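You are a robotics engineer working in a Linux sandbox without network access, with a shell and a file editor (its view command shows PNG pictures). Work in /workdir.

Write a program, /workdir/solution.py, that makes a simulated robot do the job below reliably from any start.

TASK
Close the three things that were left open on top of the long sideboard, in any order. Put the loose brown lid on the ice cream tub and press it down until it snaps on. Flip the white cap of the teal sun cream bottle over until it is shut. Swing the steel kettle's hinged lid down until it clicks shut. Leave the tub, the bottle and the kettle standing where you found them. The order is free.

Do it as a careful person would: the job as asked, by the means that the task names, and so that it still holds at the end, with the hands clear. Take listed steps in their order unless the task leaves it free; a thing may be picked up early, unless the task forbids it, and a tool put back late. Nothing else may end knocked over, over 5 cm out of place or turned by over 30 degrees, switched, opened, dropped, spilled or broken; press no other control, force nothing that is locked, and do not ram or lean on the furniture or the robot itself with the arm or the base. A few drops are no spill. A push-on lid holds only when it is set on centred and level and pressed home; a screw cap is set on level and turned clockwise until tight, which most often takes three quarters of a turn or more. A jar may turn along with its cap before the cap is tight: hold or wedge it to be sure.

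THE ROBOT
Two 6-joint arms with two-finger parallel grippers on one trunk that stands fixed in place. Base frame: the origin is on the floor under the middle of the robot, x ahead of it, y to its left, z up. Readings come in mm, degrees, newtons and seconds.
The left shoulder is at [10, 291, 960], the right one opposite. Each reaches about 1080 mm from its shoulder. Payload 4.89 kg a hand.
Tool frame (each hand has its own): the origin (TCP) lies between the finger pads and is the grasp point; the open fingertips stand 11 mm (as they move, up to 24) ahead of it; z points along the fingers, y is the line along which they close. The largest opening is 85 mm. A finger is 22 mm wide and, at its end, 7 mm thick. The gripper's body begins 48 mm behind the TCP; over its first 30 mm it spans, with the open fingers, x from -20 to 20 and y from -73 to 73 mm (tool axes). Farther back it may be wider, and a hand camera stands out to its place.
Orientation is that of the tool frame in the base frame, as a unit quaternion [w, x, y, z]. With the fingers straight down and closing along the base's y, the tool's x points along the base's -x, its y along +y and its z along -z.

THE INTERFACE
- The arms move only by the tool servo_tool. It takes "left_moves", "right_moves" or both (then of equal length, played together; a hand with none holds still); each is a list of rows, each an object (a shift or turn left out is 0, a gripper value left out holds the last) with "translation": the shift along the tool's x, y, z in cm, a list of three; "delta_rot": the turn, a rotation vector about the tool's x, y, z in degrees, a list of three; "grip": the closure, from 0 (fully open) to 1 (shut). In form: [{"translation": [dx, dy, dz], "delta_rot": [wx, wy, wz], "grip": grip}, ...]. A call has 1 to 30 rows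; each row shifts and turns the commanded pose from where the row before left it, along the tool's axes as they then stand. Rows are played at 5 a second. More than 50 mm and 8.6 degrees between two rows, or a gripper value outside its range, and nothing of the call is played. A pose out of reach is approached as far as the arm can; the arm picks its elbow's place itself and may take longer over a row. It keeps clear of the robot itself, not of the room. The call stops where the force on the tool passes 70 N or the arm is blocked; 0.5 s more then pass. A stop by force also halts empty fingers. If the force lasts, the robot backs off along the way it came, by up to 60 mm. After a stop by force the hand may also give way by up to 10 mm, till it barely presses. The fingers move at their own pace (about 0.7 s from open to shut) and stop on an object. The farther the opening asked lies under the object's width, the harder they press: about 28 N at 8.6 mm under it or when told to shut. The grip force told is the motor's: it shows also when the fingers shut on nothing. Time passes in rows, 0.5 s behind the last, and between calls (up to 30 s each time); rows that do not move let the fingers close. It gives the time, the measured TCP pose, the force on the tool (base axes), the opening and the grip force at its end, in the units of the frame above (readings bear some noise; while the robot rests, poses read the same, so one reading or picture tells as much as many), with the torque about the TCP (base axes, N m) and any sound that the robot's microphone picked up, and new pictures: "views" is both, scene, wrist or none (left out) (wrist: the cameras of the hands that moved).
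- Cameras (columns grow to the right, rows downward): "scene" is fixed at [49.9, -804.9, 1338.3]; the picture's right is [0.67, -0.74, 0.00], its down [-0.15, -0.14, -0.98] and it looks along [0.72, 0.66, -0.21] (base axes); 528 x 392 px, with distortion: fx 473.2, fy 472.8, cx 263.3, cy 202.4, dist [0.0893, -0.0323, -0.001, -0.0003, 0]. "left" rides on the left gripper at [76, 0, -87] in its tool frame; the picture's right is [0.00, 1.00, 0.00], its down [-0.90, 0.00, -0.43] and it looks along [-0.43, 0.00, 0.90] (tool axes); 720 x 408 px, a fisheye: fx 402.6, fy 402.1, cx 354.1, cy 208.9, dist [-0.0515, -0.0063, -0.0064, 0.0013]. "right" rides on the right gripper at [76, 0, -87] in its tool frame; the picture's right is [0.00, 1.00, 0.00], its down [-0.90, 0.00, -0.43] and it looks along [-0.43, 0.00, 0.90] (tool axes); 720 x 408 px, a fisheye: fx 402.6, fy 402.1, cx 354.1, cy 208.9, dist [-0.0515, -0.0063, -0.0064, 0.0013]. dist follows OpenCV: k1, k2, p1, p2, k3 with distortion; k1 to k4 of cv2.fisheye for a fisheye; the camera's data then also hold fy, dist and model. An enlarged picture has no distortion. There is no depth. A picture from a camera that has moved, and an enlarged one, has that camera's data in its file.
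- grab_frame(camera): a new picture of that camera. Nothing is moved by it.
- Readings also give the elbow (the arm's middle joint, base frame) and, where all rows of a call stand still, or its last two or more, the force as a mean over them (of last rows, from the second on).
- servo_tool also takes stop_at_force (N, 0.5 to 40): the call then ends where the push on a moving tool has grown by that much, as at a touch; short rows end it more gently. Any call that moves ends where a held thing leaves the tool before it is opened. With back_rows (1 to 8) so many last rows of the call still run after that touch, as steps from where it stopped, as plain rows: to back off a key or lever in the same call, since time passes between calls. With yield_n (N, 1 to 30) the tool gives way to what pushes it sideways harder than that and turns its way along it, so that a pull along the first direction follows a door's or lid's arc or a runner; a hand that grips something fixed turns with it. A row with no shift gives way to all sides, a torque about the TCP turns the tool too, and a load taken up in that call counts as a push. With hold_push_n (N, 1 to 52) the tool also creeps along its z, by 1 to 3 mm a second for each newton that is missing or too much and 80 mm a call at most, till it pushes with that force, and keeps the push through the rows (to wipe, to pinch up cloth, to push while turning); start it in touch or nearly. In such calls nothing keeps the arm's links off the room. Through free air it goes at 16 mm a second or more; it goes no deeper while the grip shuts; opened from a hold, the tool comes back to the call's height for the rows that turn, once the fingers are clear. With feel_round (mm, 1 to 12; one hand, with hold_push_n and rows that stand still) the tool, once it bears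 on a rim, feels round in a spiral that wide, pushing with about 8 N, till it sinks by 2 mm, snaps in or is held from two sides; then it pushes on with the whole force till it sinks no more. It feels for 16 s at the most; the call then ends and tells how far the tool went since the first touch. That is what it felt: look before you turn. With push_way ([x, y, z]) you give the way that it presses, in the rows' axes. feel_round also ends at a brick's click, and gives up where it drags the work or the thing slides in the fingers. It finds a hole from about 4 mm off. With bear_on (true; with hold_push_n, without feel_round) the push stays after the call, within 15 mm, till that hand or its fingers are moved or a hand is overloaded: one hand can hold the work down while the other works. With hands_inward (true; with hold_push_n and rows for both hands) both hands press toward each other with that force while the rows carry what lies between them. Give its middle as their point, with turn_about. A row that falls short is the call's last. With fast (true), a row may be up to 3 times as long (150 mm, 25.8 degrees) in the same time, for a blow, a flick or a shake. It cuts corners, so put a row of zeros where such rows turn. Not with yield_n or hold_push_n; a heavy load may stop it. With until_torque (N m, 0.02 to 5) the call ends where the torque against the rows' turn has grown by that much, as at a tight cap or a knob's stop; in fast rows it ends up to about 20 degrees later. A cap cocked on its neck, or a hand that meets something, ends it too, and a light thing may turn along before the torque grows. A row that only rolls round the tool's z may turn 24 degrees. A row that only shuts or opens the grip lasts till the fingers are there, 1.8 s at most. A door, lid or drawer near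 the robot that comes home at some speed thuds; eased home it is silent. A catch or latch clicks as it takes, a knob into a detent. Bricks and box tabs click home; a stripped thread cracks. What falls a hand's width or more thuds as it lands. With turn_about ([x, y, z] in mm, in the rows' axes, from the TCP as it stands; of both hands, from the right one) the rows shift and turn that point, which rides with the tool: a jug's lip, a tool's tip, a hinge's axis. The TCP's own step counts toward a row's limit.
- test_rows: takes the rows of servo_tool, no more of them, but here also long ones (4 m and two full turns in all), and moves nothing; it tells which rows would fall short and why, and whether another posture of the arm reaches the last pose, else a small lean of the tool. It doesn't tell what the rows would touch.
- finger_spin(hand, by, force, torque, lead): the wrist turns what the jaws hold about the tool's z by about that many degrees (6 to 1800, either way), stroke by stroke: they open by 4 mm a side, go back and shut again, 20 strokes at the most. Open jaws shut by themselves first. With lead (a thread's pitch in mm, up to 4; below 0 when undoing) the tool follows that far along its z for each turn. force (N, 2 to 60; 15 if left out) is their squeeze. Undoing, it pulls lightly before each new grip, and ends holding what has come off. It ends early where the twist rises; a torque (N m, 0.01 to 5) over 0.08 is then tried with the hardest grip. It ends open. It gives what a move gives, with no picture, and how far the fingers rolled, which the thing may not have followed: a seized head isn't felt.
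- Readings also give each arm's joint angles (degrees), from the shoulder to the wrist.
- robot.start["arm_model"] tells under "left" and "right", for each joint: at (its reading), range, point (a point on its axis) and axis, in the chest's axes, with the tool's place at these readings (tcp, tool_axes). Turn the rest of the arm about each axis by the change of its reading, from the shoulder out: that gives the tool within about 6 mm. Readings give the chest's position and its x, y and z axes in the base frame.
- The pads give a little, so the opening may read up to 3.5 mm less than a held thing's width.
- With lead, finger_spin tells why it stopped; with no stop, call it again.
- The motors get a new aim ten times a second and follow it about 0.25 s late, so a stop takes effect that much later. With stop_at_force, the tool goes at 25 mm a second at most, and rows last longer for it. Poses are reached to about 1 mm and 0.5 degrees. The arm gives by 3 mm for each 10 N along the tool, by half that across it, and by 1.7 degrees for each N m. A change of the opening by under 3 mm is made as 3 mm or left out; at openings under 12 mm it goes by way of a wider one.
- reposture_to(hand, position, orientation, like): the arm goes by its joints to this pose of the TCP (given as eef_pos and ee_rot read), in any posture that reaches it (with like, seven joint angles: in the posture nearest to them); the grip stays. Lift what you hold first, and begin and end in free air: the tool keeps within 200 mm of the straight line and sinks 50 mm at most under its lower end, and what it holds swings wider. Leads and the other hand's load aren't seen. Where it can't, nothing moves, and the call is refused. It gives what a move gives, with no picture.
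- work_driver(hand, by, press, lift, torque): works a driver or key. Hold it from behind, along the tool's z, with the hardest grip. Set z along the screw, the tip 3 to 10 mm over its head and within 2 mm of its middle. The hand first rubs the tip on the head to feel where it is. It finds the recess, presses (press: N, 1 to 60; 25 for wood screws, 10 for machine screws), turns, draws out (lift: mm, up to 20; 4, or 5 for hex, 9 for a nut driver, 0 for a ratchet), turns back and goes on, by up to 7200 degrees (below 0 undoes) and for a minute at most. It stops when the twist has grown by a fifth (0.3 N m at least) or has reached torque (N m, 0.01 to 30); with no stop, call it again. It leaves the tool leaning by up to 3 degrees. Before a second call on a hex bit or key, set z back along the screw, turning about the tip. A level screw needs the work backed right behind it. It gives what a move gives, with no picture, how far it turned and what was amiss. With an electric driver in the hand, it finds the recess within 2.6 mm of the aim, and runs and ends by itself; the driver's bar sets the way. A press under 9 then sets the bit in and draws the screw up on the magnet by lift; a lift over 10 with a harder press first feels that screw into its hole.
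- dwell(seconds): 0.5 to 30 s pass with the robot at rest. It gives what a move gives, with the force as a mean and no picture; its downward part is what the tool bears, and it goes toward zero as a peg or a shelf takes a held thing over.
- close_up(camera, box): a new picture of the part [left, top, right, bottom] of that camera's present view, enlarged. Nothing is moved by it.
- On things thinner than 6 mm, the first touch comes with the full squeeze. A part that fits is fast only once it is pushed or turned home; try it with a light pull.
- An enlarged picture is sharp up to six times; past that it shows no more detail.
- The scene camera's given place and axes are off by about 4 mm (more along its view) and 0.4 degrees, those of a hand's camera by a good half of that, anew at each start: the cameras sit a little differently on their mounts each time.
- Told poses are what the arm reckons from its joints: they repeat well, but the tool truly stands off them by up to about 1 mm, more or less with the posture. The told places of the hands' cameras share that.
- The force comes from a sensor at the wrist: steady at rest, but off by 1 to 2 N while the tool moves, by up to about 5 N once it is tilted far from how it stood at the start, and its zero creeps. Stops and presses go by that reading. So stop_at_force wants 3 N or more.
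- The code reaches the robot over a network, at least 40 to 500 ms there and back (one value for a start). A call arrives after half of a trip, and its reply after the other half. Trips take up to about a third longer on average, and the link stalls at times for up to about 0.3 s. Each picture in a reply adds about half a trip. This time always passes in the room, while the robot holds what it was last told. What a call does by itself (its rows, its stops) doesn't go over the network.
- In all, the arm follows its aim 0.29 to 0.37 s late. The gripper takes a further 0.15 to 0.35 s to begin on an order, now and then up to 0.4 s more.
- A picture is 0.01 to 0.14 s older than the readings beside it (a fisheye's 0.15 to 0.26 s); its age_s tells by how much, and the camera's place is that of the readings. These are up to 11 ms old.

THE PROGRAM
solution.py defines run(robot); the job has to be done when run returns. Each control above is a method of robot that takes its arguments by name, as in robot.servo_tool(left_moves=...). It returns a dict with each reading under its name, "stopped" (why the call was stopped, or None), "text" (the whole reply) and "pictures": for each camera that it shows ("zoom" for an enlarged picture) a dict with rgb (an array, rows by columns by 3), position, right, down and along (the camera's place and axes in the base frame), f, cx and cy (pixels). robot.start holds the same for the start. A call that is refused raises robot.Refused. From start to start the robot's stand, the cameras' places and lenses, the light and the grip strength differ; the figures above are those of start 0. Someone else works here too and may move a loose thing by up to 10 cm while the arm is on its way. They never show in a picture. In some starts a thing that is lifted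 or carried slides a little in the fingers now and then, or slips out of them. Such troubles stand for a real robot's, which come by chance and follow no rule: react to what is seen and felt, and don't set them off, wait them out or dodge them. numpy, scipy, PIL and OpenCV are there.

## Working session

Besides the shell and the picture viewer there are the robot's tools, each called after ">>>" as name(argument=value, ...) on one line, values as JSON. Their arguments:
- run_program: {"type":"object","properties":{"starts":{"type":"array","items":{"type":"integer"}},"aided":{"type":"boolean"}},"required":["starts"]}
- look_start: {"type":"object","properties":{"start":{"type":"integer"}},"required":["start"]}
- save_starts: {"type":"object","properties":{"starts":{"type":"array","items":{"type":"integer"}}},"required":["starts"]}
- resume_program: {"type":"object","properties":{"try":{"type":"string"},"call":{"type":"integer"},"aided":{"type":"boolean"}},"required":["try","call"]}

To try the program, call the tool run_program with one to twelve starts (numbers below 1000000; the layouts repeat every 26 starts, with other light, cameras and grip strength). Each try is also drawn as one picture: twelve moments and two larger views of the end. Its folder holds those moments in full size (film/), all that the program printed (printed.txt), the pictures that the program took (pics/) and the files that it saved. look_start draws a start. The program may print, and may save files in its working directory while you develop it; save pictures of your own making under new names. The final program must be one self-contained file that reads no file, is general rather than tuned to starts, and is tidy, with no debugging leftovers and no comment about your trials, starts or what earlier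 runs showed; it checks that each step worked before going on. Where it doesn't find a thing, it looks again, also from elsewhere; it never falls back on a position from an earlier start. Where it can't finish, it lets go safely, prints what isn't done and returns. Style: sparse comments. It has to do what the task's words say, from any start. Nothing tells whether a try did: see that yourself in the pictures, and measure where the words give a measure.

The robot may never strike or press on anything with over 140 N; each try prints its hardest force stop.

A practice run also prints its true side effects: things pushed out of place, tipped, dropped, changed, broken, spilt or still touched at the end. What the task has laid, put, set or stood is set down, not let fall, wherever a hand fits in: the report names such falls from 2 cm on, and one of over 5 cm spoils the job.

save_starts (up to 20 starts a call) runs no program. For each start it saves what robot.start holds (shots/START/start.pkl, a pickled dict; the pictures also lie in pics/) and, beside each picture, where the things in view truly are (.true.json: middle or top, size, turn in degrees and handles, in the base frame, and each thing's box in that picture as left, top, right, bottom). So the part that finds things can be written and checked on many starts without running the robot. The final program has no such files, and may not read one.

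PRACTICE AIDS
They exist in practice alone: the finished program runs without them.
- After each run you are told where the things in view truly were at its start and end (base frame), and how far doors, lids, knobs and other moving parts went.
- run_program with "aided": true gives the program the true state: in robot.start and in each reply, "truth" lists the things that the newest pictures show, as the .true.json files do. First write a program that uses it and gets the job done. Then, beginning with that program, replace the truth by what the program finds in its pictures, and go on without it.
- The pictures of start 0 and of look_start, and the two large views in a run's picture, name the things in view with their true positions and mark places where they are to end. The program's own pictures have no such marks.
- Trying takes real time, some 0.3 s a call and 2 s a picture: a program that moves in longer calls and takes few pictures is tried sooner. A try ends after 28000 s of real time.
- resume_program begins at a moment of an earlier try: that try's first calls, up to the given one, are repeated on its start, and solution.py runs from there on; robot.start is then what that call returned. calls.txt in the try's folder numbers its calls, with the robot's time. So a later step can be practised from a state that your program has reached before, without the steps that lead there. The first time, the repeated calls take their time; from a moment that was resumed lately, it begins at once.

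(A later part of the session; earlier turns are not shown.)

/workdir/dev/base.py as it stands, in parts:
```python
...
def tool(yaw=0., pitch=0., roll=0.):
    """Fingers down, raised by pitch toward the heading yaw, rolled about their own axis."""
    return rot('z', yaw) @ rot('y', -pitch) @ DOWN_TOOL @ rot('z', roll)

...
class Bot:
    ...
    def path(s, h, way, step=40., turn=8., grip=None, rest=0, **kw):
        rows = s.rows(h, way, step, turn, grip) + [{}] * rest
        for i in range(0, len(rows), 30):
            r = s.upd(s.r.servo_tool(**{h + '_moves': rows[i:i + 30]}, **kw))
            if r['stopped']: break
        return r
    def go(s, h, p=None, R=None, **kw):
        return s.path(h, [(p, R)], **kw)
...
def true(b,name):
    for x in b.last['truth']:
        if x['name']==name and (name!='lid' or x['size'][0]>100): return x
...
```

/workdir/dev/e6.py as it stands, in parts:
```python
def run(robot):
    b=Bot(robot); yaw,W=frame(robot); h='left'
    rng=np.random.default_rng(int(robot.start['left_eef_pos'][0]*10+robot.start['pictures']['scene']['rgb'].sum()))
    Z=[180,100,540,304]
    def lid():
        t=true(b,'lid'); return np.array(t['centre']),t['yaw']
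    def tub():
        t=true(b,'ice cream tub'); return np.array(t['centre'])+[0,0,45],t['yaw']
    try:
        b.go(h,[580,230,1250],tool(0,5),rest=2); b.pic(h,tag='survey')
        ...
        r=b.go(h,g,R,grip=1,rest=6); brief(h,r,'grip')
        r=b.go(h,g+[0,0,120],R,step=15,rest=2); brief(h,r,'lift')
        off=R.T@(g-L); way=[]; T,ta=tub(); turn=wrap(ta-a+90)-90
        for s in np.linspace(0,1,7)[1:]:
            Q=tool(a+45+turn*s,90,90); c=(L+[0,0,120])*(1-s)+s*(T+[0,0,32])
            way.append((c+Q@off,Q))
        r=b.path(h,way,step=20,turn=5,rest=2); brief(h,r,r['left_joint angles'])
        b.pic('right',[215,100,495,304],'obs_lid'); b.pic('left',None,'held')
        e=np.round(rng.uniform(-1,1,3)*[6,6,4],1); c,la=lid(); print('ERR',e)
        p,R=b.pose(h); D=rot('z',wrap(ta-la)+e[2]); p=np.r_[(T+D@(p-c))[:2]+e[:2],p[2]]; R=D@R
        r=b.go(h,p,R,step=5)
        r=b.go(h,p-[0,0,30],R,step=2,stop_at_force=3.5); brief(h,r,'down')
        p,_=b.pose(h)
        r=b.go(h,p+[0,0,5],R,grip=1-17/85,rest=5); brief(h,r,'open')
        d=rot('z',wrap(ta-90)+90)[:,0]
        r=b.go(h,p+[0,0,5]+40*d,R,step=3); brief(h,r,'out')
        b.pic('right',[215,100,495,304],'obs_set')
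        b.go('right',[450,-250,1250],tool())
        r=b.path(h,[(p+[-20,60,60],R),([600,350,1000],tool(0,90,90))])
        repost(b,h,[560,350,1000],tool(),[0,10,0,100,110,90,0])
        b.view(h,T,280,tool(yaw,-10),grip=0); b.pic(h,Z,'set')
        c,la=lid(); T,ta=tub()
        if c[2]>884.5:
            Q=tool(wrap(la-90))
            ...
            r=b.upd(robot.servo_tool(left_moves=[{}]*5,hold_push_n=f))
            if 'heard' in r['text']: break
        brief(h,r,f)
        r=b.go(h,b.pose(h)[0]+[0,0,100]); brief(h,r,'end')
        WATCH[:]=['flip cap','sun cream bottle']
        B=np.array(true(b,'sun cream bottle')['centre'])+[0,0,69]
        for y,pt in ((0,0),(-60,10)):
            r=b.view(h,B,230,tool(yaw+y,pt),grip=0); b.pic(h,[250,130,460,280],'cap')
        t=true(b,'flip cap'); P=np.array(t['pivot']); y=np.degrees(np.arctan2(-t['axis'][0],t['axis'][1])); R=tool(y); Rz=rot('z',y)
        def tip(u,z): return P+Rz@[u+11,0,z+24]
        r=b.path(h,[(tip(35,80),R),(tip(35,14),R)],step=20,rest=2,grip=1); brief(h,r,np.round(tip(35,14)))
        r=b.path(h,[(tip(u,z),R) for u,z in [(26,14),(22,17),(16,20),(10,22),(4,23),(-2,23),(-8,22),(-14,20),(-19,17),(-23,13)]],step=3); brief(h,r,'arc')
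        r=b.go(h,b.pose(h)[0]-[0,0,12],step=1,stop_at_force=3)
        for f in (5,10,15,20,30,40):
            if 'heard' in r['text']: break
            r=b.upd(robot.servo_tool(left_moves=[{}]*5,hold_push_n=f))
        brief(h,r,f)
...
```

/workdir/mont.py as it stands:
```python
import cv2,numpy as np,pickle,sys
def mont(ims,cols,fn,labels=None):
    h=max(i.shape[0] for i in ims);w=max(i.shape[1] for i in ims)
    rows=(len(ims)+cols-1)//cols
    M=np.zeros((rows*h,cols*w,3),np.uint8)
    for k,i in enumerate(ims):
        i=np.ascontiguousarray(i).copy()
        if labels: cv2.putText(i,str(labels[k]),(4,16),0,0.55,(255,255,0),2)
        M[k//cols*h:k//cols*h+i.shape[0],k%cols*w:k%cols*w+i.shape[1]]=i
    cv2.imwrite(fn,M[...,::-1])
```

```bash
cd /workdir; for s in 0 1 2 3 16 19; do echo == $s; grep -v '^ *$' runs/010_start$s/printed.txt | grep -v '^look\|^lift\|^up' | sed -E 's/\.0\b//g; s/F \[[^]]*\] //; s/  +/ /g; s/, /,/g' | awk -v s=$s '{ if (s!=0 && $1!="ERR") $2=""; print }'; done
```

```text
== 0
above [821.9,251.1,853.7] op 85.1 ice [791,83,839] y-97 t0 | lid [812,251,795] y173 t0
touch [822.9,251.1,810.1] op 85.1 T ice [791,83,839] y-97 t0 | lid [812,251,795] y173 t0
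drag [738.4,261.2,810.3] op 85.1 ice [791,83,839] y-97 t0 | lid [736,260,795] y173 t0
[24.4,45,0,112.9,68.5,-151.7,89.6] [606.4,258.4,798.8] op 38.1 ice [791,83,839] y-97 t0 | lid [735,260,795] y173 t0
grip [646.1,253.3,794.7] op 9.3 ice [791,83,839] y-97 t0 | lid [735,260,795] y173 t0
[-7.7,40.4,0,92.5,42.9,-30.3,89.9] [784.1,171.8,916.1] op 9.3 ice [791,83,839] y-97 t0 | lid [792,84,914] y83 t1
ERR [-1. 4.8 -3.3]
down [787.4,175.9,901.4] op 9.3 T ice [791,83,840] y-97 t0 | lid [790,87,899] y80 t2
open [787.3,176,905.9] op 17.3 ice [791,82,839] y-97 t0 | lid [790,87,895] y80 t5
out [792.4,215.1,905.7] op 17.3 ice [791,82,839] y-97 t0 | lid [786,99,887] y77 t4
touch [785.8,99.2,903.9] op 85.1 T ice [791,82,839] y-97 t0 | lid [786,99,889] y77 t0
nudge [790.6,81.7,899.7] op 85.1 ice [791,82,839] y-97 t0 | lid [792,82,884] y82 t0
touch [791.3,81.7,912.6] op 0 T ice [791,82,839] y-97 t0 | lid [792,82,884] y82 t0
20 [791,81.6,910.9] op 0 ['heard: snap'] ice [791,82,839] y-97 t0 | lid [792,82,883] y82 t0
end [791.8,82,999.8] op 0 ice [792,82,839] y-97 t0 | lid [792,82,883] y82 t0
[814. -72. 975.] [792.8,-58.5,1043.4] op 0 flip 130 [768,-66,937] | sun [754,-64,866] y-97 t0
arc [765.8,-62.5,994.1] op 0 flip 130 [739,-62,941] | sun [739,-62,868] y-97 t12
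40 [766.1,-62.4,993.8] op 0 flip 130 [740,-62,940] | sun [739,-62,868] y-97 t11
arc [810,-524.5,1058.1] op 0 kett 2.9 [857,-458,1012]
20 [809.7,-524.6,1042.4] op 0 ['heard: click'] kett -0 [857,-458,1012]
== 1
above  op 85.2 ice [697,270,839] y-84 t0 | lid [679,439,795] y-174 t0
touch  op 85.2 T ice [697,270,839] y-84 t0 | lid [679,439,795] y-174 t0
drag  op 85.6 ice [697,270,839] y-84 t0 | lid [599,430,795] y-175 t0
[13.8,38.7,0,137.1,86,-152.9,89.7]  op 38.8 ice [697,270,839] y-84 t0 | lid [599,431,795] y-175 t0
grip  op 9.3 ice [697,270,839] y-84 t0 | lid [599,431,795] y-175 t0
[-29.8,26.5,0,119.1,55.4,-21,89.6]  op 9.3 ice [697,270,839] y-84 t0 | lid [695,270,914] y95 t1
ERR [-5.7 -3.2 3.7]
down  op 9.3 T ice [697,270,840] y-84 t0 | lid [691,266,900] y100 t1
open  op 17.1 ice [697,270,839] y-84 t0 | lid [691,266,894] y100 t8
out  op 17.1 ice [697,270,839] y-84 t0 | lid [691,267,887] y99 t4
touch  op 85.2 T ice [697,270,839] y-84 t0 | lid [691,267,888] y99 t0
nudge  op 85.2 ice [697,270,839] y-84 t0 | lid [698,271,884] y96 t0
touch  op 0 T ice [697,270,839] y-84 t0 | lid [698,271,884] y96 t0
20  op 0 ['heard: snap'] ice [697,270,839] y-84 t0 | lid [697,270,883] y96 t0
end  op 0 ice [697,270,839] y-84 t0 | lid [697,270,883] y96 t0
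[754.  975.] [754,125.1,975.2] op 0 flip 130 [708,120,937] | sun [693,119,866] y-84 t0
arc  op 0 flip 20.6 [708,120,937] | sun [693,119,866] y-84 t0
15  op 0 ['heard: click'] flip 0.3 [708,120,937] | sun [693,119,866] y-84 t0
arc  op 0 kett 2.9 [883,-241,1012]
15  op 0 ['heard: click'] kett 0.1 [883,-241,1012]
== 2
above  op 85.1 ice [706,224,839] y-91 t0 | lid [709,394,795] y179 t0
touch  op 85.1 T ice [706,224,839] y-91 t0 | lid [709,394,795] y179 t0
drag  op 85.1 ice [706,224,839] y-91 t0 | lid [632,396,795] y180 t0
[15.2,40.4,0,133.3,84,-150.4,89.6]  op 38.1 ice [706,224,839] y-91 t0 | lid [632,396,795] y180 t0
grip  op 9.1 ice [706,224,839] y-91 t0 | lid [632,396,795] y180 t0
[-24.8,29.9,0,113.1,52.1,-19.3,89.3]  op 9.6 ice [706,224,839] y-91 t0 | lid [706,224,911] y90 t2
ERR [1. 0.5 3.6]
down  op 9.6 T ice [706,224,839] y-91 t0 | lid [708,225,899] y92 t2
open  op 17.3 ice [706,224,839] y-91 t0 | lid [708,225,896] y92 t5
out  op 17.3 ice [706,224,839] y-91 t0 | lid [709,234,887] y91 t4
touch  op 85.1 T ice [706,224,839] y-91 t0 | lid [709,234,889] y91 t0
nudge  op 85.1 ice [706,224,839] y-91 t0 | lid [706,224,884] y89 t0
touch  op 0 T ice [706,224,839] y-91 t0 | lid [706,224,884] y89 t0
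40  op 0 ['heard: snap'] ice [707,224,839] y-91 t0 | lid [707,224,883] y89 t0
end  op 0 ice [707,224,839] y-91 t0 | lid [707,224,883] y89 t0
[745.  975.] [745.3,73.3,975.6] op 0 flip 130 [699,74,937] | sun [684,74,866] y-91 t0
arc  op 0 flip 21.5 [699,74,937] | sun [684,74,866] y-91 t0
15  op 0 ['heard: click'] flip -0 [700,74,937] | sun [684,74,866] y-91 t0
arc  op 0 kett 2.9 [829,-306,1012]
20  op 0 ['heard: click'] kett 0.4 [829,-306,1012]
== 3
above  op 85.1 ice [747,264,839] y-84 t0 | lid [729,433,795] y-174 t0
touch  op 85.1 T ice [747,264,839] y-84 t0 | lid [729,433,795] y-174 t0
drag  op 85.6 ice [747,264,839] y-84 t0 | lid [652,426,795] y-174 t0
[13.3,39,0,129.1,77.8,-152.7,90.1]  op 38.4 ice [747,264,839] y-84 t0 | lid [652,425,795] y-174 t0
grip  op 9.1 ice [747,264,839] y-84 t0 | lid [652,425,795] y-174 t0
[-25.9,30.9,0,110.9,51.3,-25.4,89.6]  op 9.1 ice [747,264,839] y-84 t0 | lid [750,264,914] y96 t2
ERR [-5.5 1.5 0.4]
down  op 9.1 T ice [747,264,839] y-84 t0 | lid [742,266,899] y97 t2
open  op 17.3 ice [747,264,839] y-84 t0 | lid [742,266,896] y96 t5
out  op 17.3 ice [747,264,839] y-84 t0 | lid [741,276,887] y95 t4
touch  op 85.1 T ice [747,264,839] y-84 t0 | lid [741,276,889] y95 t0
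nudge  op 86.1 ice [747,264,839] y-84 t0 | lid [746,267,886] y96 t3
touch  op 0 T ice [747,264,839] y-84 t0 | lid [746,267,886] y96 t3
50  op 0 ice [747,264,839] y-84 t0 | lid [748,267,885] y96 t2
end  op 0 ice [747,264,839] y-84 t0 | lid [747,267,886] y96 t2
[803.  975.] [802.7,118.8,975.5] op 0 flip 130 [757,114,937] | sun [742,113,866] y-84 t0
arc  op 0 flip 21.4 [757,114,937] | sun [742,113,866] y-84 t0
15  op 0 ['heard: click'] flip 0.1 [757,114,937] | sun [742,113,866] y-84 t0
arc  op 0 kett 2.9 [930,-248,1012]
30  op 0 ['heard: click'] kett -0 [930,-248,1012]
== 16
above  op 85.3 ice [711,116,839] y-96 t0 | lid [728,285,795] y174 t0
touch  op 85.3 T ice [711,116,839] y-96 t0 | lid [728,285,795] y174 t0
drag  op 85.3 ice [711,116,839] y-96 t0 | lid [652,293,795] y175 t0
[25.6,37.8,0,127.5,75.2,-152.2,89.8]  op 38.8 ice [711,116,839] y-96 t0 | lid [651,293,795] y175 t0
grip  op 9.2 ice [711,116,839] y-96 t0 | lid [652,293,795] y175 t0
[-12.7,32.2,0,108.9,51.2,-26.5,90.2]  op 9.2 ice [711,116,839] y-96 t0 | lid [712,116,914] y84 t1
ERR [ 0.7 -4. 1.9]
down  op 9.2 T ice [711,116,839] y-96 t0 | lid [712,112,900] y86 t1
open  op 17.3 ice [711,116,839] y-96 t0 | lid [712,113,893] y86 t7
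out  op 17.3 ice [713,117,839] y-96 t0 | lid [712,117,884] y84 t0
touch  op 0 T ice [713,117,839] y-96 t0 | lid [712,117,884] y84 t0
20  op 0 ['heard: snap'] ice [713,117,839] y-96 t0 | lid [713,117,883] y84 t0
end  op 0 ice [713,117,839] y-96 t0 | lid [713,117,883] y84 t0
[737.  975.] [736.8,-37.1,974.8] op 0 flip 130 [691,-33,937] | sun [676,-32,866] y-96 t0
arc  op 0 flip 21.5 [691,-33,937] | sun [676,-32,866] y-96 t0
30  op 0 ['heard: click'] flip -0 [691,-33,937] | sun [676,-32,866] y-96 t0
arc  op 0 kett 2.8 [787,-423,1012]
15  op 0 ['heard: click'] kett -0 [787,-423,1012]
== 19
above  op 85.2 ice [687,294,839] y-85 t0 | lid [671,464,795] y-175 t0
touch  op 85.2 T ice [687,294,839] y-85 t0 | lid [671,464,795] y-175 t0
drag  op 85.5 ice [687,294,839] y-85 t0 | lid [594,456,795] y-176 t0
[8.6,40,0,140.1,90.4,-147.5,90.1]  op 38.1 ice [687,294,839] y-85 t0 | lid [594,456,795] y-176 t0
grip  op 9.3 ice [687,294,839] y-85 t0 | lid [594,456,795] y-176 t0
[-33.5,26.5,0,119.2,55.9,-16.4,90.5]  op 9.3 ice [687,294,839] y-85 t0 | lid [687,295,914] y96 t2
ERR [-2.7 -1.8 1.8]
down  op 9.3 T ice [687,294,840] y-85 t0 | lid [684,293,899] y97 t2
open  op 17.1 ice [687,294,839] y-85 t0 | lid [686,292,893] y97 t7
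out  op 17.1 ice [687,298,839] y-85 t0 | lid [687,298,884] y96 t0
touch  op 0 T ice [687,298,839] y-85 t0 | lid [687,298,884] y96 t0
30  op 0 ['heard: snap'] ice [687,298,839] y-85 t0 | lid [687,298,883] y96 t0
end  op 0 ice [687,298,839] y-85 t0 | lid [687,298,883] y96 t0
[742.  975.] [742.1,148.7,974.8] op 0 flip 130 [696,145,937] | sun [681,143,866] y-85 t0
arc  op 0 flip 20.9 [696,145,937] | sun [681,143,866] y-85 t0
15  op 0 ['heard: click'] flip 0 [696,145,937] | sun [681,143,866] y-85 t0
arc  op 0 kett 2.9 [865,-220,1012]
30  op 0 ['heard: click'] kett -0 [865,-220,1012]
```

```bash
cd /workdir; cat > dev/t1.py <<'E'
import sys; sys.path[:0]=['/workdir','/workdir/dev']
from mont import *
from base import *
np.set_printoptions(precision=2,suppress=True,linewidth=200)
ims=[]
for s in (0,1,2,3,16,19):
    L=pickle.load(open(f'runs/010_start{s}/log.pkl','rb'))
    for cam in('left','right'):
        o=np.array([np.r_[p['pose'][1].T@(p['position']-p['pose'][0]),57.3*p['pose'][1].T@p['along']] for p in L if p['cam']==cam])
        print(s,cam,o.mean(0),o.std(0))
    T={}
    for p in L: T.setdefault(p['tag'],p)
    for t in ('lid','tub','obs_tub','obs_lid','obs_set','cap','capshut','kettleshut'):
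        ims.append(cv2.resize(T[t]['rgb'][::-1,::-1].copy(),(200,200),interpolation=cv2.INTER_AREA))
for p in L: print(p['tag'],p['box'],p['f'],p['cx'],p['cy'],p['rgb'].shape) if p['tag'] in('tub','obs_tub','cap') else 0
mont(ims,8,'v/a.png')
E
python3 dev/t1.py
```

```text
0 left [ 75.18  -0.01 -87.54 -24.68  -0.04  51.71] [0.17 0.19 0.16 0.05 0.09 0.02]
0 right [ 76.27   0.78 -88.62 -24.68  -0.06  51.71] [0.13 0.26 0.17 0.03 0.08 0.02]
1 left [ 75.14  -0.01 -87.6  -24.68  -0.01  51.71] [0.22 0.18 0.18 0.04 0.05 0.02]
1 right [ 76.13   0.83 -88.65 -24.67  -0.06  51.72] [0.1  0.24 0.22 0.02 0.04 0.01]
2 left [ 75.18  -0.11 -87.48 -24.64   0.01  51.73] [0.2  0.18 0.17 0.05 0.05 0.02]
2 right [ 76.2    0.77 -88.59 -24.64   0.05  51.73] [0.2  0.1  0.22 0.04 0.03 0.02]
3 left [ 75.22  -0.07 -87.55 -24.65  -0.01  51.73] [0.27 0.25 0.14 0.04 0.05 0.02]
3 right [ 76.07   0.77 -88.76 -24.66  -0.02  51.72] [0.08 0.12 0.21 0.02 0.05 0.01]
16 left [ 75.22  -0.   -87.51 -24.63   0.04  51.74] [0.11 0.22 0.16 0.04 0.06 0.02]
16 right [ 76.12   0.73 -88.56 -24.63   0.04  51.74] [0.17 0.17 0.23 0.05 0.04 0.02]
19 left [ 75.15  -0.05 -87.53 -24.69   0.05  51.71] [0.18 0.24 0.15 0.06 0.06 0.03]
19 right [ 76.1    0.9  -88.58 -24.7    0.04  51.71] [0.12 0.21 0.15 0.05 0.06 0.02]
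tub [180, 100, 540, 304] 716.8 345.8 374.6 (720, 720, 3)
obs_tub [215, 100, 495, 304] 955.9 357.3 378.7 (720, 720, 3)
cap [250, 130, 460, 280] 1322.0 356.6 373.5 (720, 720, 3)
cap [250, 130, 460, 280] 1322.0 356.6 373.5 (720, 720, 3)
```

View /workdir/v/a.png

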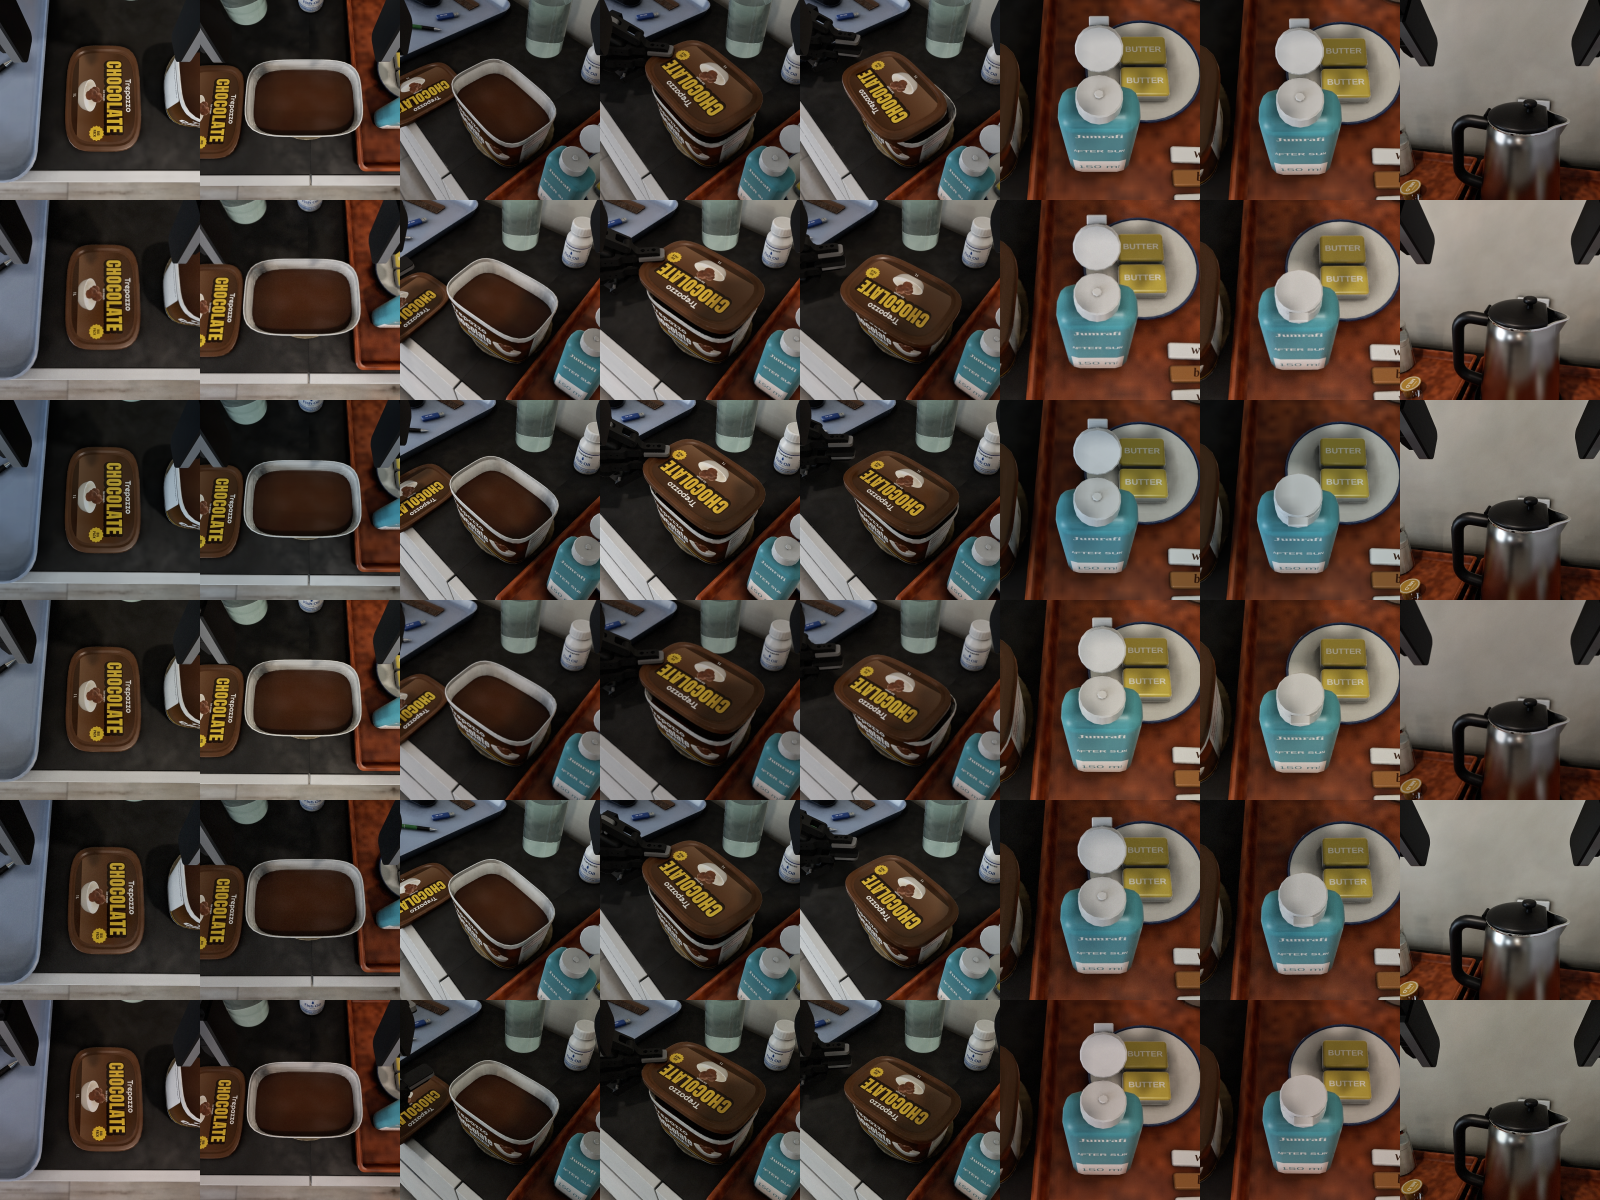

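```bash
cd /workdir; python3 - <<'E'
s=open('dev/e6.py').read()
s=s.replace("def run(robot):\n","""_pic=Bot.pic; _upd=Bot.upd
def pic(s,cam,box=None,tag=''):
    if tag=='survey': return _pic(s,cam,box,tag)
def upd(s,r):
    st=[(x['name'][:4],[int(v) for v in x['centre']],x.get('yaw'),x.get('tilt')) for x in r['truth']]
    open('trace.txt','a').write(json.dumps([r['clock'],r['left_eef_pos'],r['left_opening'],r['stopped'],[l for l in r['text'].split('\\n') if 'heard' in l],st])+'\\n')
    return _upd(s,r)
Bot.pic=pic; Bot.upd=upd
def run(robot):
""")
s=s.replace("np.round(rng.uniform(-1,1,3)*[6,6,4],1)","np.round(rng.uniform(-1,1,3)*[2,1,1]+[0,-3,0],1)")
s=s.replace("p+[0,0,5],R,grip=1-17/85","p+[0,0,7.5],R,grip=1-20/85").replace("p+[0,0,5]+40*d","p+[0,0,7.5]+40*d")
a=s.index("        t=true(b,'flip cap')"); z=s.index("    finally")
s=s[:a]+"        b.go(h,B+[0,0,70],tool(),rest=5); b.go(h,[500,300,1300],tool(0,70)); _pic(b,h)\n"+s[z:]
open('dev/e7.py','w').write(s)
E
cat dev/base.py dev/e7.py > solution.py
```

```text
(no output)
```

>>> run_program(starts=[104,105,106,107,108,109,110,111,112,113,114,115], aided=true)

```text
start 104: the program ran to its end; ended at 98 s after 41 calls; force stops 0; side effects: none; picture: runs/011_start104/film.png
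truly, at the start (base frame, mm): ice cream tub middle [791.0, 83.0, 839.0], turned -97.0 degrees; flip cap middle [779.0, -67.0, 948.0], turned to 130.0 degrees (shut 0.0, open 130.0); kettle lid middle [855.0, -466.0, 1069.0], turned to 81.8 degrees (shut 0.0, open 82.0)
truly, at the end (base frame, mm): ice cream tub middle [792.0, 82.0, 839.0], turned -97.0 degrees; flip cap middle [779.0, -67.0, 948.0], turned to 130.0 degrees (shut 0.0, open 130.0); kettle lid middle [855.0, -466.0, 1069.0], turned to 81.8 degrees (shut 0.0, open 82.0)
truly, parts that move: flip cap turns from 0 (shut) to 130 (open) degrees: 130 at the start, 130 to 130 on the way, 130 at the end; kettle lid turns from 0 (shut) to 82 (open) degrees: 81.8 at the start, 81.8 to 81.8 on the way, 81.8 at the end; china drawer slides from 0 (shut) to 303 (open) mm: 0 at the start, 0 to 0 on the way, 0 at the end

start 105: the program ran to its end; ended at 105 s after 45 calls; force stops 0; side effects: none; picture: runs/011_start105/film.png
truly, at the start (base frame, mm): ice cream tub middle [697.0, 270.0, 839.0], turned -84.0 degrees; flip cap middle [719.0, 122.0, 948.0], turned to 130.0 degrees (shut 0.0, open 130.0); kettle lid middle [883.0, -250.0, 1069.0], turned to 81.8 degrees (shut 0.0, open 82.0)
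truly, at the end (base frame, mm): ice cream tub middle [697.0, 270.0, 839.0], turned -84.0 degrees; flip cap middle [719.0, 122.0, 948.0], turned to 130.0 degrees (shut 0.0, open 130.0); kettle lid middle [883.0, -250.0, 1069.0], turned to 81.8 degrees (shut 0.0, open 82.0)
truly, parts that move: flip cap turns from 0 (shut) to 130 (open) degrees: 130 at the start, 130 to 130 on the way, 130 at the end; kettle lid turns from 0 (shut) to 82 (open) degrees: 81.8 at the start, 81.8 to 81.8 on the way, 81.8 at the end; china drawer slides from 0 (shut) to 303 (open) mm: 0 at the start, 0 to 0 on the way, 0 at the end

start 106: the program ran to its end; ended at 97 s after 41 calls; force stops 0; side effects: none; picture: runs/011_start106/film.png
truly, at the start (base frame, mm): ice cream tub middle [706.0, 224.0, 839.0], turned -91.0 degrees; flip cap middle [710.0, 74.0, 948.0], turned to 130.0 degrees (shut 0.0, open 130.0); kettle lid middle [828.0, -315.0, 1069.0], turned to 81.8 degrees (shut 0.0, open 82.0)
truly, at the end (base frame, mm): ice cream tub middle [707.0, 224.0, 839.0], turned -91.0 degrees; flip cap middle [710.0, 74.0, 948.0], turned to 130.0 degrees (shut 0.0, open 130.0); kettle lid middle [828.0, -315.0, 1069.0], turned to 81.8 degrees (shut 0.0, open 82.0)
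truly, parts that move: flip cap turns from 0 (shut) to 130 (open) degrees: 130 at the start, 130 to 130 on the way, 130 at the end; kettle lid turns from 0 (shut) to 82 (open) degrees: 81.8 at the start, 81.8 to 81.8 on the way, 81.8 at the end; china drawer slides from 0 (shut) to 303 (open) mm: 0 at the start, 0 to 0 on the way, 0 at the end

start 107: the program ran to its end; ended at 102 s after 41 calls; force stops 0; side effects: none; picture: runs/011_start107/film.png
truly, at the start (base frame, mm): ice cream tub middle [747.0, 264.0, 839.0], turned -84.0 degrees; flip cap middle [768.0, 115.0, 948.0], turned to 130.0 degrees (shut 0.0, open 130.0); kettle lid middle [931.0, -257.0, 1069.0], turned to 81.8 degrees (shut 0.0, open 82.0)
truly, at the end (base frame, mm): ice cream tub middle [747.0, 262.0, 839.0], turned -84.0 degrees; flip cap middle [768.0, 115.0, 948.0], turned to 130.0 degrees (shut 0.0, open 130.0); kettle lid middle [931.0, -257.0, 1069.0], turned to 81.8 degrees (shut 0.0, open 82.0)
truly, parts that move: flip cap turns from 0 (shut) to 130 (open) degrees: 130 at the start, 130 to 130 on the way, 130 at the end; kettle lid turns from 0 (shut) to 82 (open) degrees: 81.8 at the start, 81.8 to 81.8 on the way, 81.8 at the end; china drawer slides from 0 (shut) to 303 (open) mm: 0 at the start, 0 to 0 on the way, 0 at the end

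start 108: the program ran to its end; ended at 117 s after 41 calls; force stops 0; side effects: none; picture: runs/011_start108/film.png
truly, at the start (base frame, mm): ice cream tub middle [764.0, 87.0, 839.0], turned -97.0 degrees; flip cap middle [753.0, -63.0, 948.0], turned to 130.0 degrees (shut 0.0, open 130.0); kettle lid middle [831.0, -461.0, 1069.0], turned to 81.8 degrees (shut 0.0, open 82.0)
truly, at the end (base frame, mm): ice cream tub middle [765.0, 87.0, 839.0], turned -97.0 degrees; flip cap middle [753.0, -63.0, 948.0], turned to 130.0 degrees (shut 0.0, open 130.0); kettle lid middle [831.0, -461.0, 1069.0], turned to 81.8 degrees (shut 0.0, open 82.0)
truly, parts that move: flip cap turns from 0 (shut) to 130 (open) degrees: 130 at the start, 130 to 130 on the way, 130 at the end; kettle lid turns from 0 (shut) to 82 (open) degrees: 81.8 at the start, 81.8 to 81.8 on the way, 81.8 at the end; china drawer slides from 0 (shut) to 303 (open) mm: 0 at the start, 0 to 0 on the way, 0 at the end

start 109: the program ran to its end; ended at 111 s after 40 calls; force stops 0; side effects: none; picture: runs/011_start109/film.png
truly, at the start (base frame, mm): ice cream tub middle [734.0, 247.0, 839.0], turned -87.0 degrees; flip cap middle [747.0, 98.0, 948.0], turned to 130.0 degrees (shut 0.0, open 130.0); kettle lid middle [890.0, -282.0, 1069.0], turned to 81.8 degrees (shut 0.0, open 82.0)
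truly, at the end (base frame, mm): ice cream tub middle [734.0, 247.0, 839.0], turned -87.0 degrees; flip cap middle [747.0, 98.0, 948.0], turned to 130.0 degrees (shut 0.0, open 130.0); kettle lid middle [890.0, -282.0, 1069.0], turned to 81.8 degrees (shut 0.0, open 82.0)
truly, parts that move: flip cap turns from 0 (shut) to 130 (open) degrees: 130 at the start, 130 to 130 on the way, 130 at the end; kettle lid turns from 0 (shut) to 82 (open) degrees: 81.8 at the start, 81.8 to 81.8 on the way, 81.8 at the end; china drawer slides from 0 (shut) to 303 (open) mm: 0 at the start, 0 to 0 on the way, 0 at the end

start 110: the program ran to its end; ended at 102 s after 41 calls; force stops 0; side effects: none; picture: runs/011_start110/film.png
truly, at the start (base frame, mm): ice cream tub middle [772.0, 163.0, 839.0], turned -91.0 degrees; flip cap middle [775.0, 13.0, 948.0], turned to 130.0 degrees (shut 0.0, open 130.0); kettle lid middle [889.0, -377.0, 1069.0], turned to 81.8 degrees (shut 0.0, open 82.0)
truly, at the end (base frame, mm): ice cream tub middle [773.0, 163.0, 839.0], turned -91.0 degrees; flip cap middle [775.0, 13.0, 948.0], turned to 130.0 degrees (shut 0.0, open 130.0); kettle lid middle [889.0, -377.0, 1069.0], turned to 81.8 degrees (shut 0.0, open 82.0)
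truly, parts that move: flip cap turns from 0 (shut) to 130 (open) degrees: 130 at the start, 130 to 130 on the way, 130 at the end; kettle lid turns from 0 (shut) to 82 (open) degrees: 81.8 at the start, 81.8 to 81.8 on the way, 81.8 at the end; china drawer slides from 0 (shut) to 303 (open) mm: 0 at the start, 0 to 0 on the way, 0 at the end

start 111: the program ran to its end; ended at 105 s after 45 calls; force stops 0; side effects: none; picture: runs/011_start111/film.png
truly, at the start (base frame, mm): ice cream tub middle [714.0, 176.0, 839.0], turned -90.0 degrees; flip cap middle [720.0, 26.0, 948.0], turned to 130.0 degrees (shut 0.0, open 130.0); kettle lid middle [844.0, -361.0, 1069.0], turned to 81.8 degrees (shut 0.0, open 82.0)
truly, at the end (base frame, mm): ice cream tub middle [714.0, 176.0, 839.0], turned -90.0 degrees; flip cap middle [720.0, 26.0, 948.0], turned to 130.0 degrees (shut 0.0, open 130.0); kettle lid middle [844.0, -361.0, 1069.0], turned to 81.8 degrees (shut 0.0, open 82.0)
truly, parts that move: flip cap turns from 0 (shut) to 130 (open) degrees: 130 at the start, 130 to 130 on the way, 130 at the end; kettle lid turns from 0 (shut) to 82 (open) degrees: 81.8 at the start, 81.8 to 81.8 on the way, 81.8 at the end; china drawer slides from 0 (shut) to 303 (open) mm: 0 at the start, 0 to 0 on the way, 0 at the end

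start 112: the program ran to its end; ended at 102 s after 40 calls; force stops 0; side effects: none; picture: runs/011_start112/film.png
truly, at the start (base frame, mm): ice cream tub middle [735.0, 218.0, 839.0], turned -89.0 degrees; flip cap middle [742.0, 68.0, 948.0], turned to 130.0 degrees (shut 0.0, open 130.0); kettle lid middle [869.0, -317.0, 1069.0], turned to 81.8 degrees (shut 0.0, open 82.0); sun cream bottle middle [716.0, 68.0, 866.0], turned -89.0 degrees
truly, at the end (base frame, mm): ice cream tub middle [735.0, 218.0, 839.0], turned -89.0 degrees; flip cap middle [742.0, 68.0, 948.0], turned to 130.0 degrees (shut 0.0, open 130.0); kettle lid middle [869.0, -317.0, 1069.0], turned to 81.8 degrees (shut 0.0, open 82.0)
truly, parts that move: flip cap turns from 0 (shut) to 130 (open) degrees: 130 at the start, 130 to 130 on the way, 130 at the end; kettle lid turns from 0 (shut) to 82 (open) degrees: 81.8 at the start, 81.8 to 81.8 on the way, 81.8 at the end; china drawer slides from 0 (shut) to 303 (open) mm: 0 at the start, 0 to 0 on the way, 0 at the end

start 113: the program ran to its end; ended at 118 s after 45 calls; force stops 0; side effects: none; picture: runs/011_start113/film.png
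truly, at the start (base frame, mm): ice cream tub middle [761.0, 216.0, 839.0], turned -88.0 degrees; flip cap middle [772.0, 66.0, 948.0], turned to 130.0 degrees (shut 0.0, open 130.0); kettle lid middle [908.0, -316.0, 1069.0], turned to 81.8 degrees (shut 0.0, open 82.0)
truly, at the end (base frame, mm): ice cream tub middle [761.0, 216.0, 839.0], turned -88.0 degrees; flip cap middle [772.0, 66.0, 948.0], turned to 130.0 degrees (shut 0.0, open 130.0); kettle lid middle [908.0, -316.0, 1069.0], turned to 81.8 degrees (shut 0.0, open 82.0)
truly, parts that move: flip cap turns from 0 (shut) to 130 (open) degrees: 130 at the start, 130 to 130 on the way, 130 at the end; kettle lid turns from 0 (shut) to 82 (open) degrees: 81.8 at the start, 81.8 to 81.8 on the way, 81.8 at the end; china drawer slides from 0 (shut) to 303 (open) mm: 0 at the start, 0 to 0 on the way, 0 at the end

start 114: the program ran to its end; ended at 103 s after 45 calls; force stops 0; side effects: none; picture: runs/011_start114/film.png
truly, at the start (base frame, mm): ice cream tub middle [756.0, 180.0, 839.0], turned -91.0 degrees; flip cap middle [759.0, 30.0, 948.0], turned to 130.0 degrees (shut 0.0, open 130.0); kettle lid middle [876.0, -359.0, 1069.0], turned to 81.8 degrees (shut 0.0, open 82.0)
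truly, at the end (base frame, mm): ice cream tub middle [756.0, 180.0, 839.0], turned -91.0 degrees; flip cap middle [759.0, 30.0, 948.0], turned to 130.0 degrees (shut 0.0, open 130.0); kettle lid middle [876.0, -359.0, 1069.0], turned to 81.8 degrees (shut 0.0, open 82.0)
truly, parts that move: flip cap turns from 0 (shut) to 130 (open) degrees: 130 at the start, 130 to 130 on the way, 130 at the end; kettle lid turns from 0 (shut) to 82 (open) degrees: 81.8 at the start, 81.8 to 81.8 on the way, 81.8 at the end; china drawer slides from 0 (shut) to 303 (open) mm: 0 at the start, 0 to 0 on the way, 0 at the end

start 115: the program ran to its end; ended at 95 s after 41 calls; force stops 0; side effects: none; picture: runs/011_start115/film.png
truly, at the start (base frame, mm): ice cream tub middle [714.0, 164.0, 839.0], turned -93.0 degrees; flip cap middle [710.0, 14.0, 948.0], turned to 130.0 degrees (shut 0.0, open 130.0); kettle lid middle [810.0, -380.0, 1069.0], turned to 81.8 degrees (shut 0.0, open 82.0)
truly, at the end (base frame, mm): ice cream tub middle [714.0, 164.0, 839.0], turned -93.0 degrees; flip cap middle [710.0, 14.0, 948.0], turned to 130.0 degrees (shut 0.0, open 130.0); kettle lid middle [810.0, -380.0, 1069.0], turned to 81.8 degrees (shut 0.0, open 82.0)
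truly, parts that move: flip cap turns from 0 (shut) to 130 (open) degrees: 130 at the start, 130 to 130 on the way, 130 at the end; kettle lid turns from 0 (shut) to 82 (open) degrees: 81.8 at the start, 81.8 to 81.8 on the way, 81.8 at the end; china drawer slides from 0 (shut) to 303 (open) mm: 0 at the start, 0 to 0 on the way, 0 at the end
```

```bash
cd /workdir; for s in runs/011_*; do echo == $s; grep  '^look\|^above\|^ERR\|^down\|^out\|^nudge\|^[1-5]0 ' $s/printed.txt | tail -n +2| sed -E 's/\.0\b//g; s/F \[[^]]*\] //; s/  +/ /g; s/, /,/g; s/ice //; s/lid //' | awk '{ if ($1!="ERR") {$2="";$3=""}; print }' | grep -v '^look'; done
```

```text
== runs/011_start104
above   85.2 [791,83,839] y-97 t0 | [812,251,795] y173 t0
ERR [ 1. -2.5 -1. ]
down   9.3 T [791,82,839] y-97 t0 | [793,81,899] y82 t2
out   20.1 [791,82,839] y-97 t0 | [792,82,884] y83 t0
30   0 ['heard: snap'] [792,82,839] y-97 t0 | [792,82,884] y83 t0
== runs/011_start105
above   85.1 [697,270,839] y-84 t0 | [679,439,795] y-174 t0
ERR [-1.6 -2.5 -0.9]
down   9.3 T [697,270,839] y-84 t0 | [695,268,899] y95 t2
out   20.5 [697,270,839] y-84 t0 | [695,269,887] y94 t2
nudge   85.1 [697,270,839] y-84 t0 | [697,270,884] y96 t0
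30   0 ['heard: snap'] [697,270,839] y-84 t0 | [697,270,883] y96 t0
== runs/011_start106
above   85.1 [706,224,839] y-91 t0 | [709,394,795] y179 t0
ERR [ 1.2 -2.1 -0.4]
down   9.2 T [706,224,840] y-91 t0 | [708,222,900] y88 t1
out   20.4 [706,224,839] y-91 t0 | [706,224,884] y90 t0
30   0 ['heard: snap'] [707,224,839] y-91 t0 | [707,224,883] y90 t0
== runs/011_start107
above   85.1 [747,264,839] y-84 t0 | [729,433,795] y-174 t0
ERR [ 0.5 -2.8 -0. ]
down   9.5 T [747,264,839] y-84 t0 | [748,261,899] y96 t2
out   20.5 [746,262,839] y-84 t0 | [746,262,884] y96 t0
30   0 ['heard: snap'] [747,262,839] y-84 t0 | [747,262,883] y96 t0
== runs/011_start108
above   85.2 [764,87,839] y-97 t0 | [784,256,795] y173 t0
ERR [-1.9 -3.2 0.4]
down   9.2 T [764,87,839] y-97 t0 | [762,84,899] y83 t2
out   20.4 [764,87,839] y-97 t0 | [764,87,884] y83 t0
30   0 ['heard: snap'] [764,87,839] y-97 t0 | [765,87,883] y83 t0
== runs/011_start109
above   85.3 [734,247,839] y-87 t0 | [725,417,795] y-177 t0
ERR [ 1.2 -3.1 -0.6]
down   9.1 T [734,247,839] y-87 t0 | [736,244,899] y93 t2
out   20 [734,247,839] y-87 t0 | [734,248,884] y93 t0
20   0 ['heard: snap'] [734,247,839] y-87 t0 | [734,247,883] y93 t0
== runs/011_start110
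above   85.1 [772,163,839] y-91 t0 | [776,333,795] y179 t0
ERR [ 1.9 -3.6 -0.1]
down   9.7 T [772,163,839] y-91 t0 | [773,159,894] y88 t5
out   20.5 [772,163,839] y-91 t0 | [773,163,884] y88 t0
30   0 ['heard: snap'] [772,163,839] y-91 t0 | [773,163,883] y88 t0
== runs/011_start111
above   85.2 [714,176,839] y-90 t0 | [714,346,795] y-180 t0
ERR [-1.1 -3.3 -0.4]
down   9.2 T [714,176,839] y-90 t0 | [713,173,900] y89 t1
out   20.4 [714,176,839] y-90 t0 | [713,175,887] y89 t2
nudge   85.2 [714,176,839] y-90 t0 | [714,176,884] y90 t0
30   0 ['heard: snap'] [714,176,839] y-90 t0 | [714,176,883] y90 t0
== runs/011_start112
above   85.1 [735,218,839] y-89 t0 | [733,388,795] y-179 t0
ERR [ 1.4 -3.3 0.1]
down   9.1 T [735,218,839] y-89 t0 | [736,215,899] y91 t2
out   19.9 [735,218,839] y-89 t0 | [735,218,884] y90 t0
20   0 ['heard: snap'] [735,218,839] y-89 t0 | [735,218,883] y90 t0
== runs/011_start113
above   85.2 [761,216,839] y-88 t0 | [755,386,795] y-178 t0
ERR [ 1.4 -2.4 0.3]
down   9.3 T [761,216,839] y-88 t0 | [763,214,900] y92 t1
out   20.5 [761,216,839] y-88 t0 | [763,217,887] y92 t2
nudge   85.2 [761,216,839] y-88 t0 | [761,216,884] y93 t0
30   0 ['heard: snap'] [761,216,839] y-88 t0 | [761,216,883] y93 t0
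== runs/011_start114
above   85.1 [756,180,839] y-91 t0 | [759,350,795] y179 t0
ERR [ 1.4 -2.2 0.1]
down   9.1 T [756,180,839] y-91 t0 | [758,178,900] y89 t1
out   20.5 [756,180,839] y-91 t0 | [758,180,887] y89 t2
nudge   85.1 [756,180,839] y-91 t0 | [756,180,884] y89 t0
30   0 ['heard: snap'] [756,180,839] y-91 t0 | [756,180,883] y89 t0
== runs/011_start115
above   85.2 [714,164,839] y-93 t0 | [724,333,795] y177 t0
ERR [ 0.1 -2.3 -0.9]
down   9.1 T [714,164,839] y-93 t0 | [714,162,899] y86 t2
out   20.4 [714,164,839] y-94 t0 | [713,164,884] y86 t0
30   0 ['heard: snap'] [714,164,839] y-93 t0 | [714,164,883] y86 t0
```

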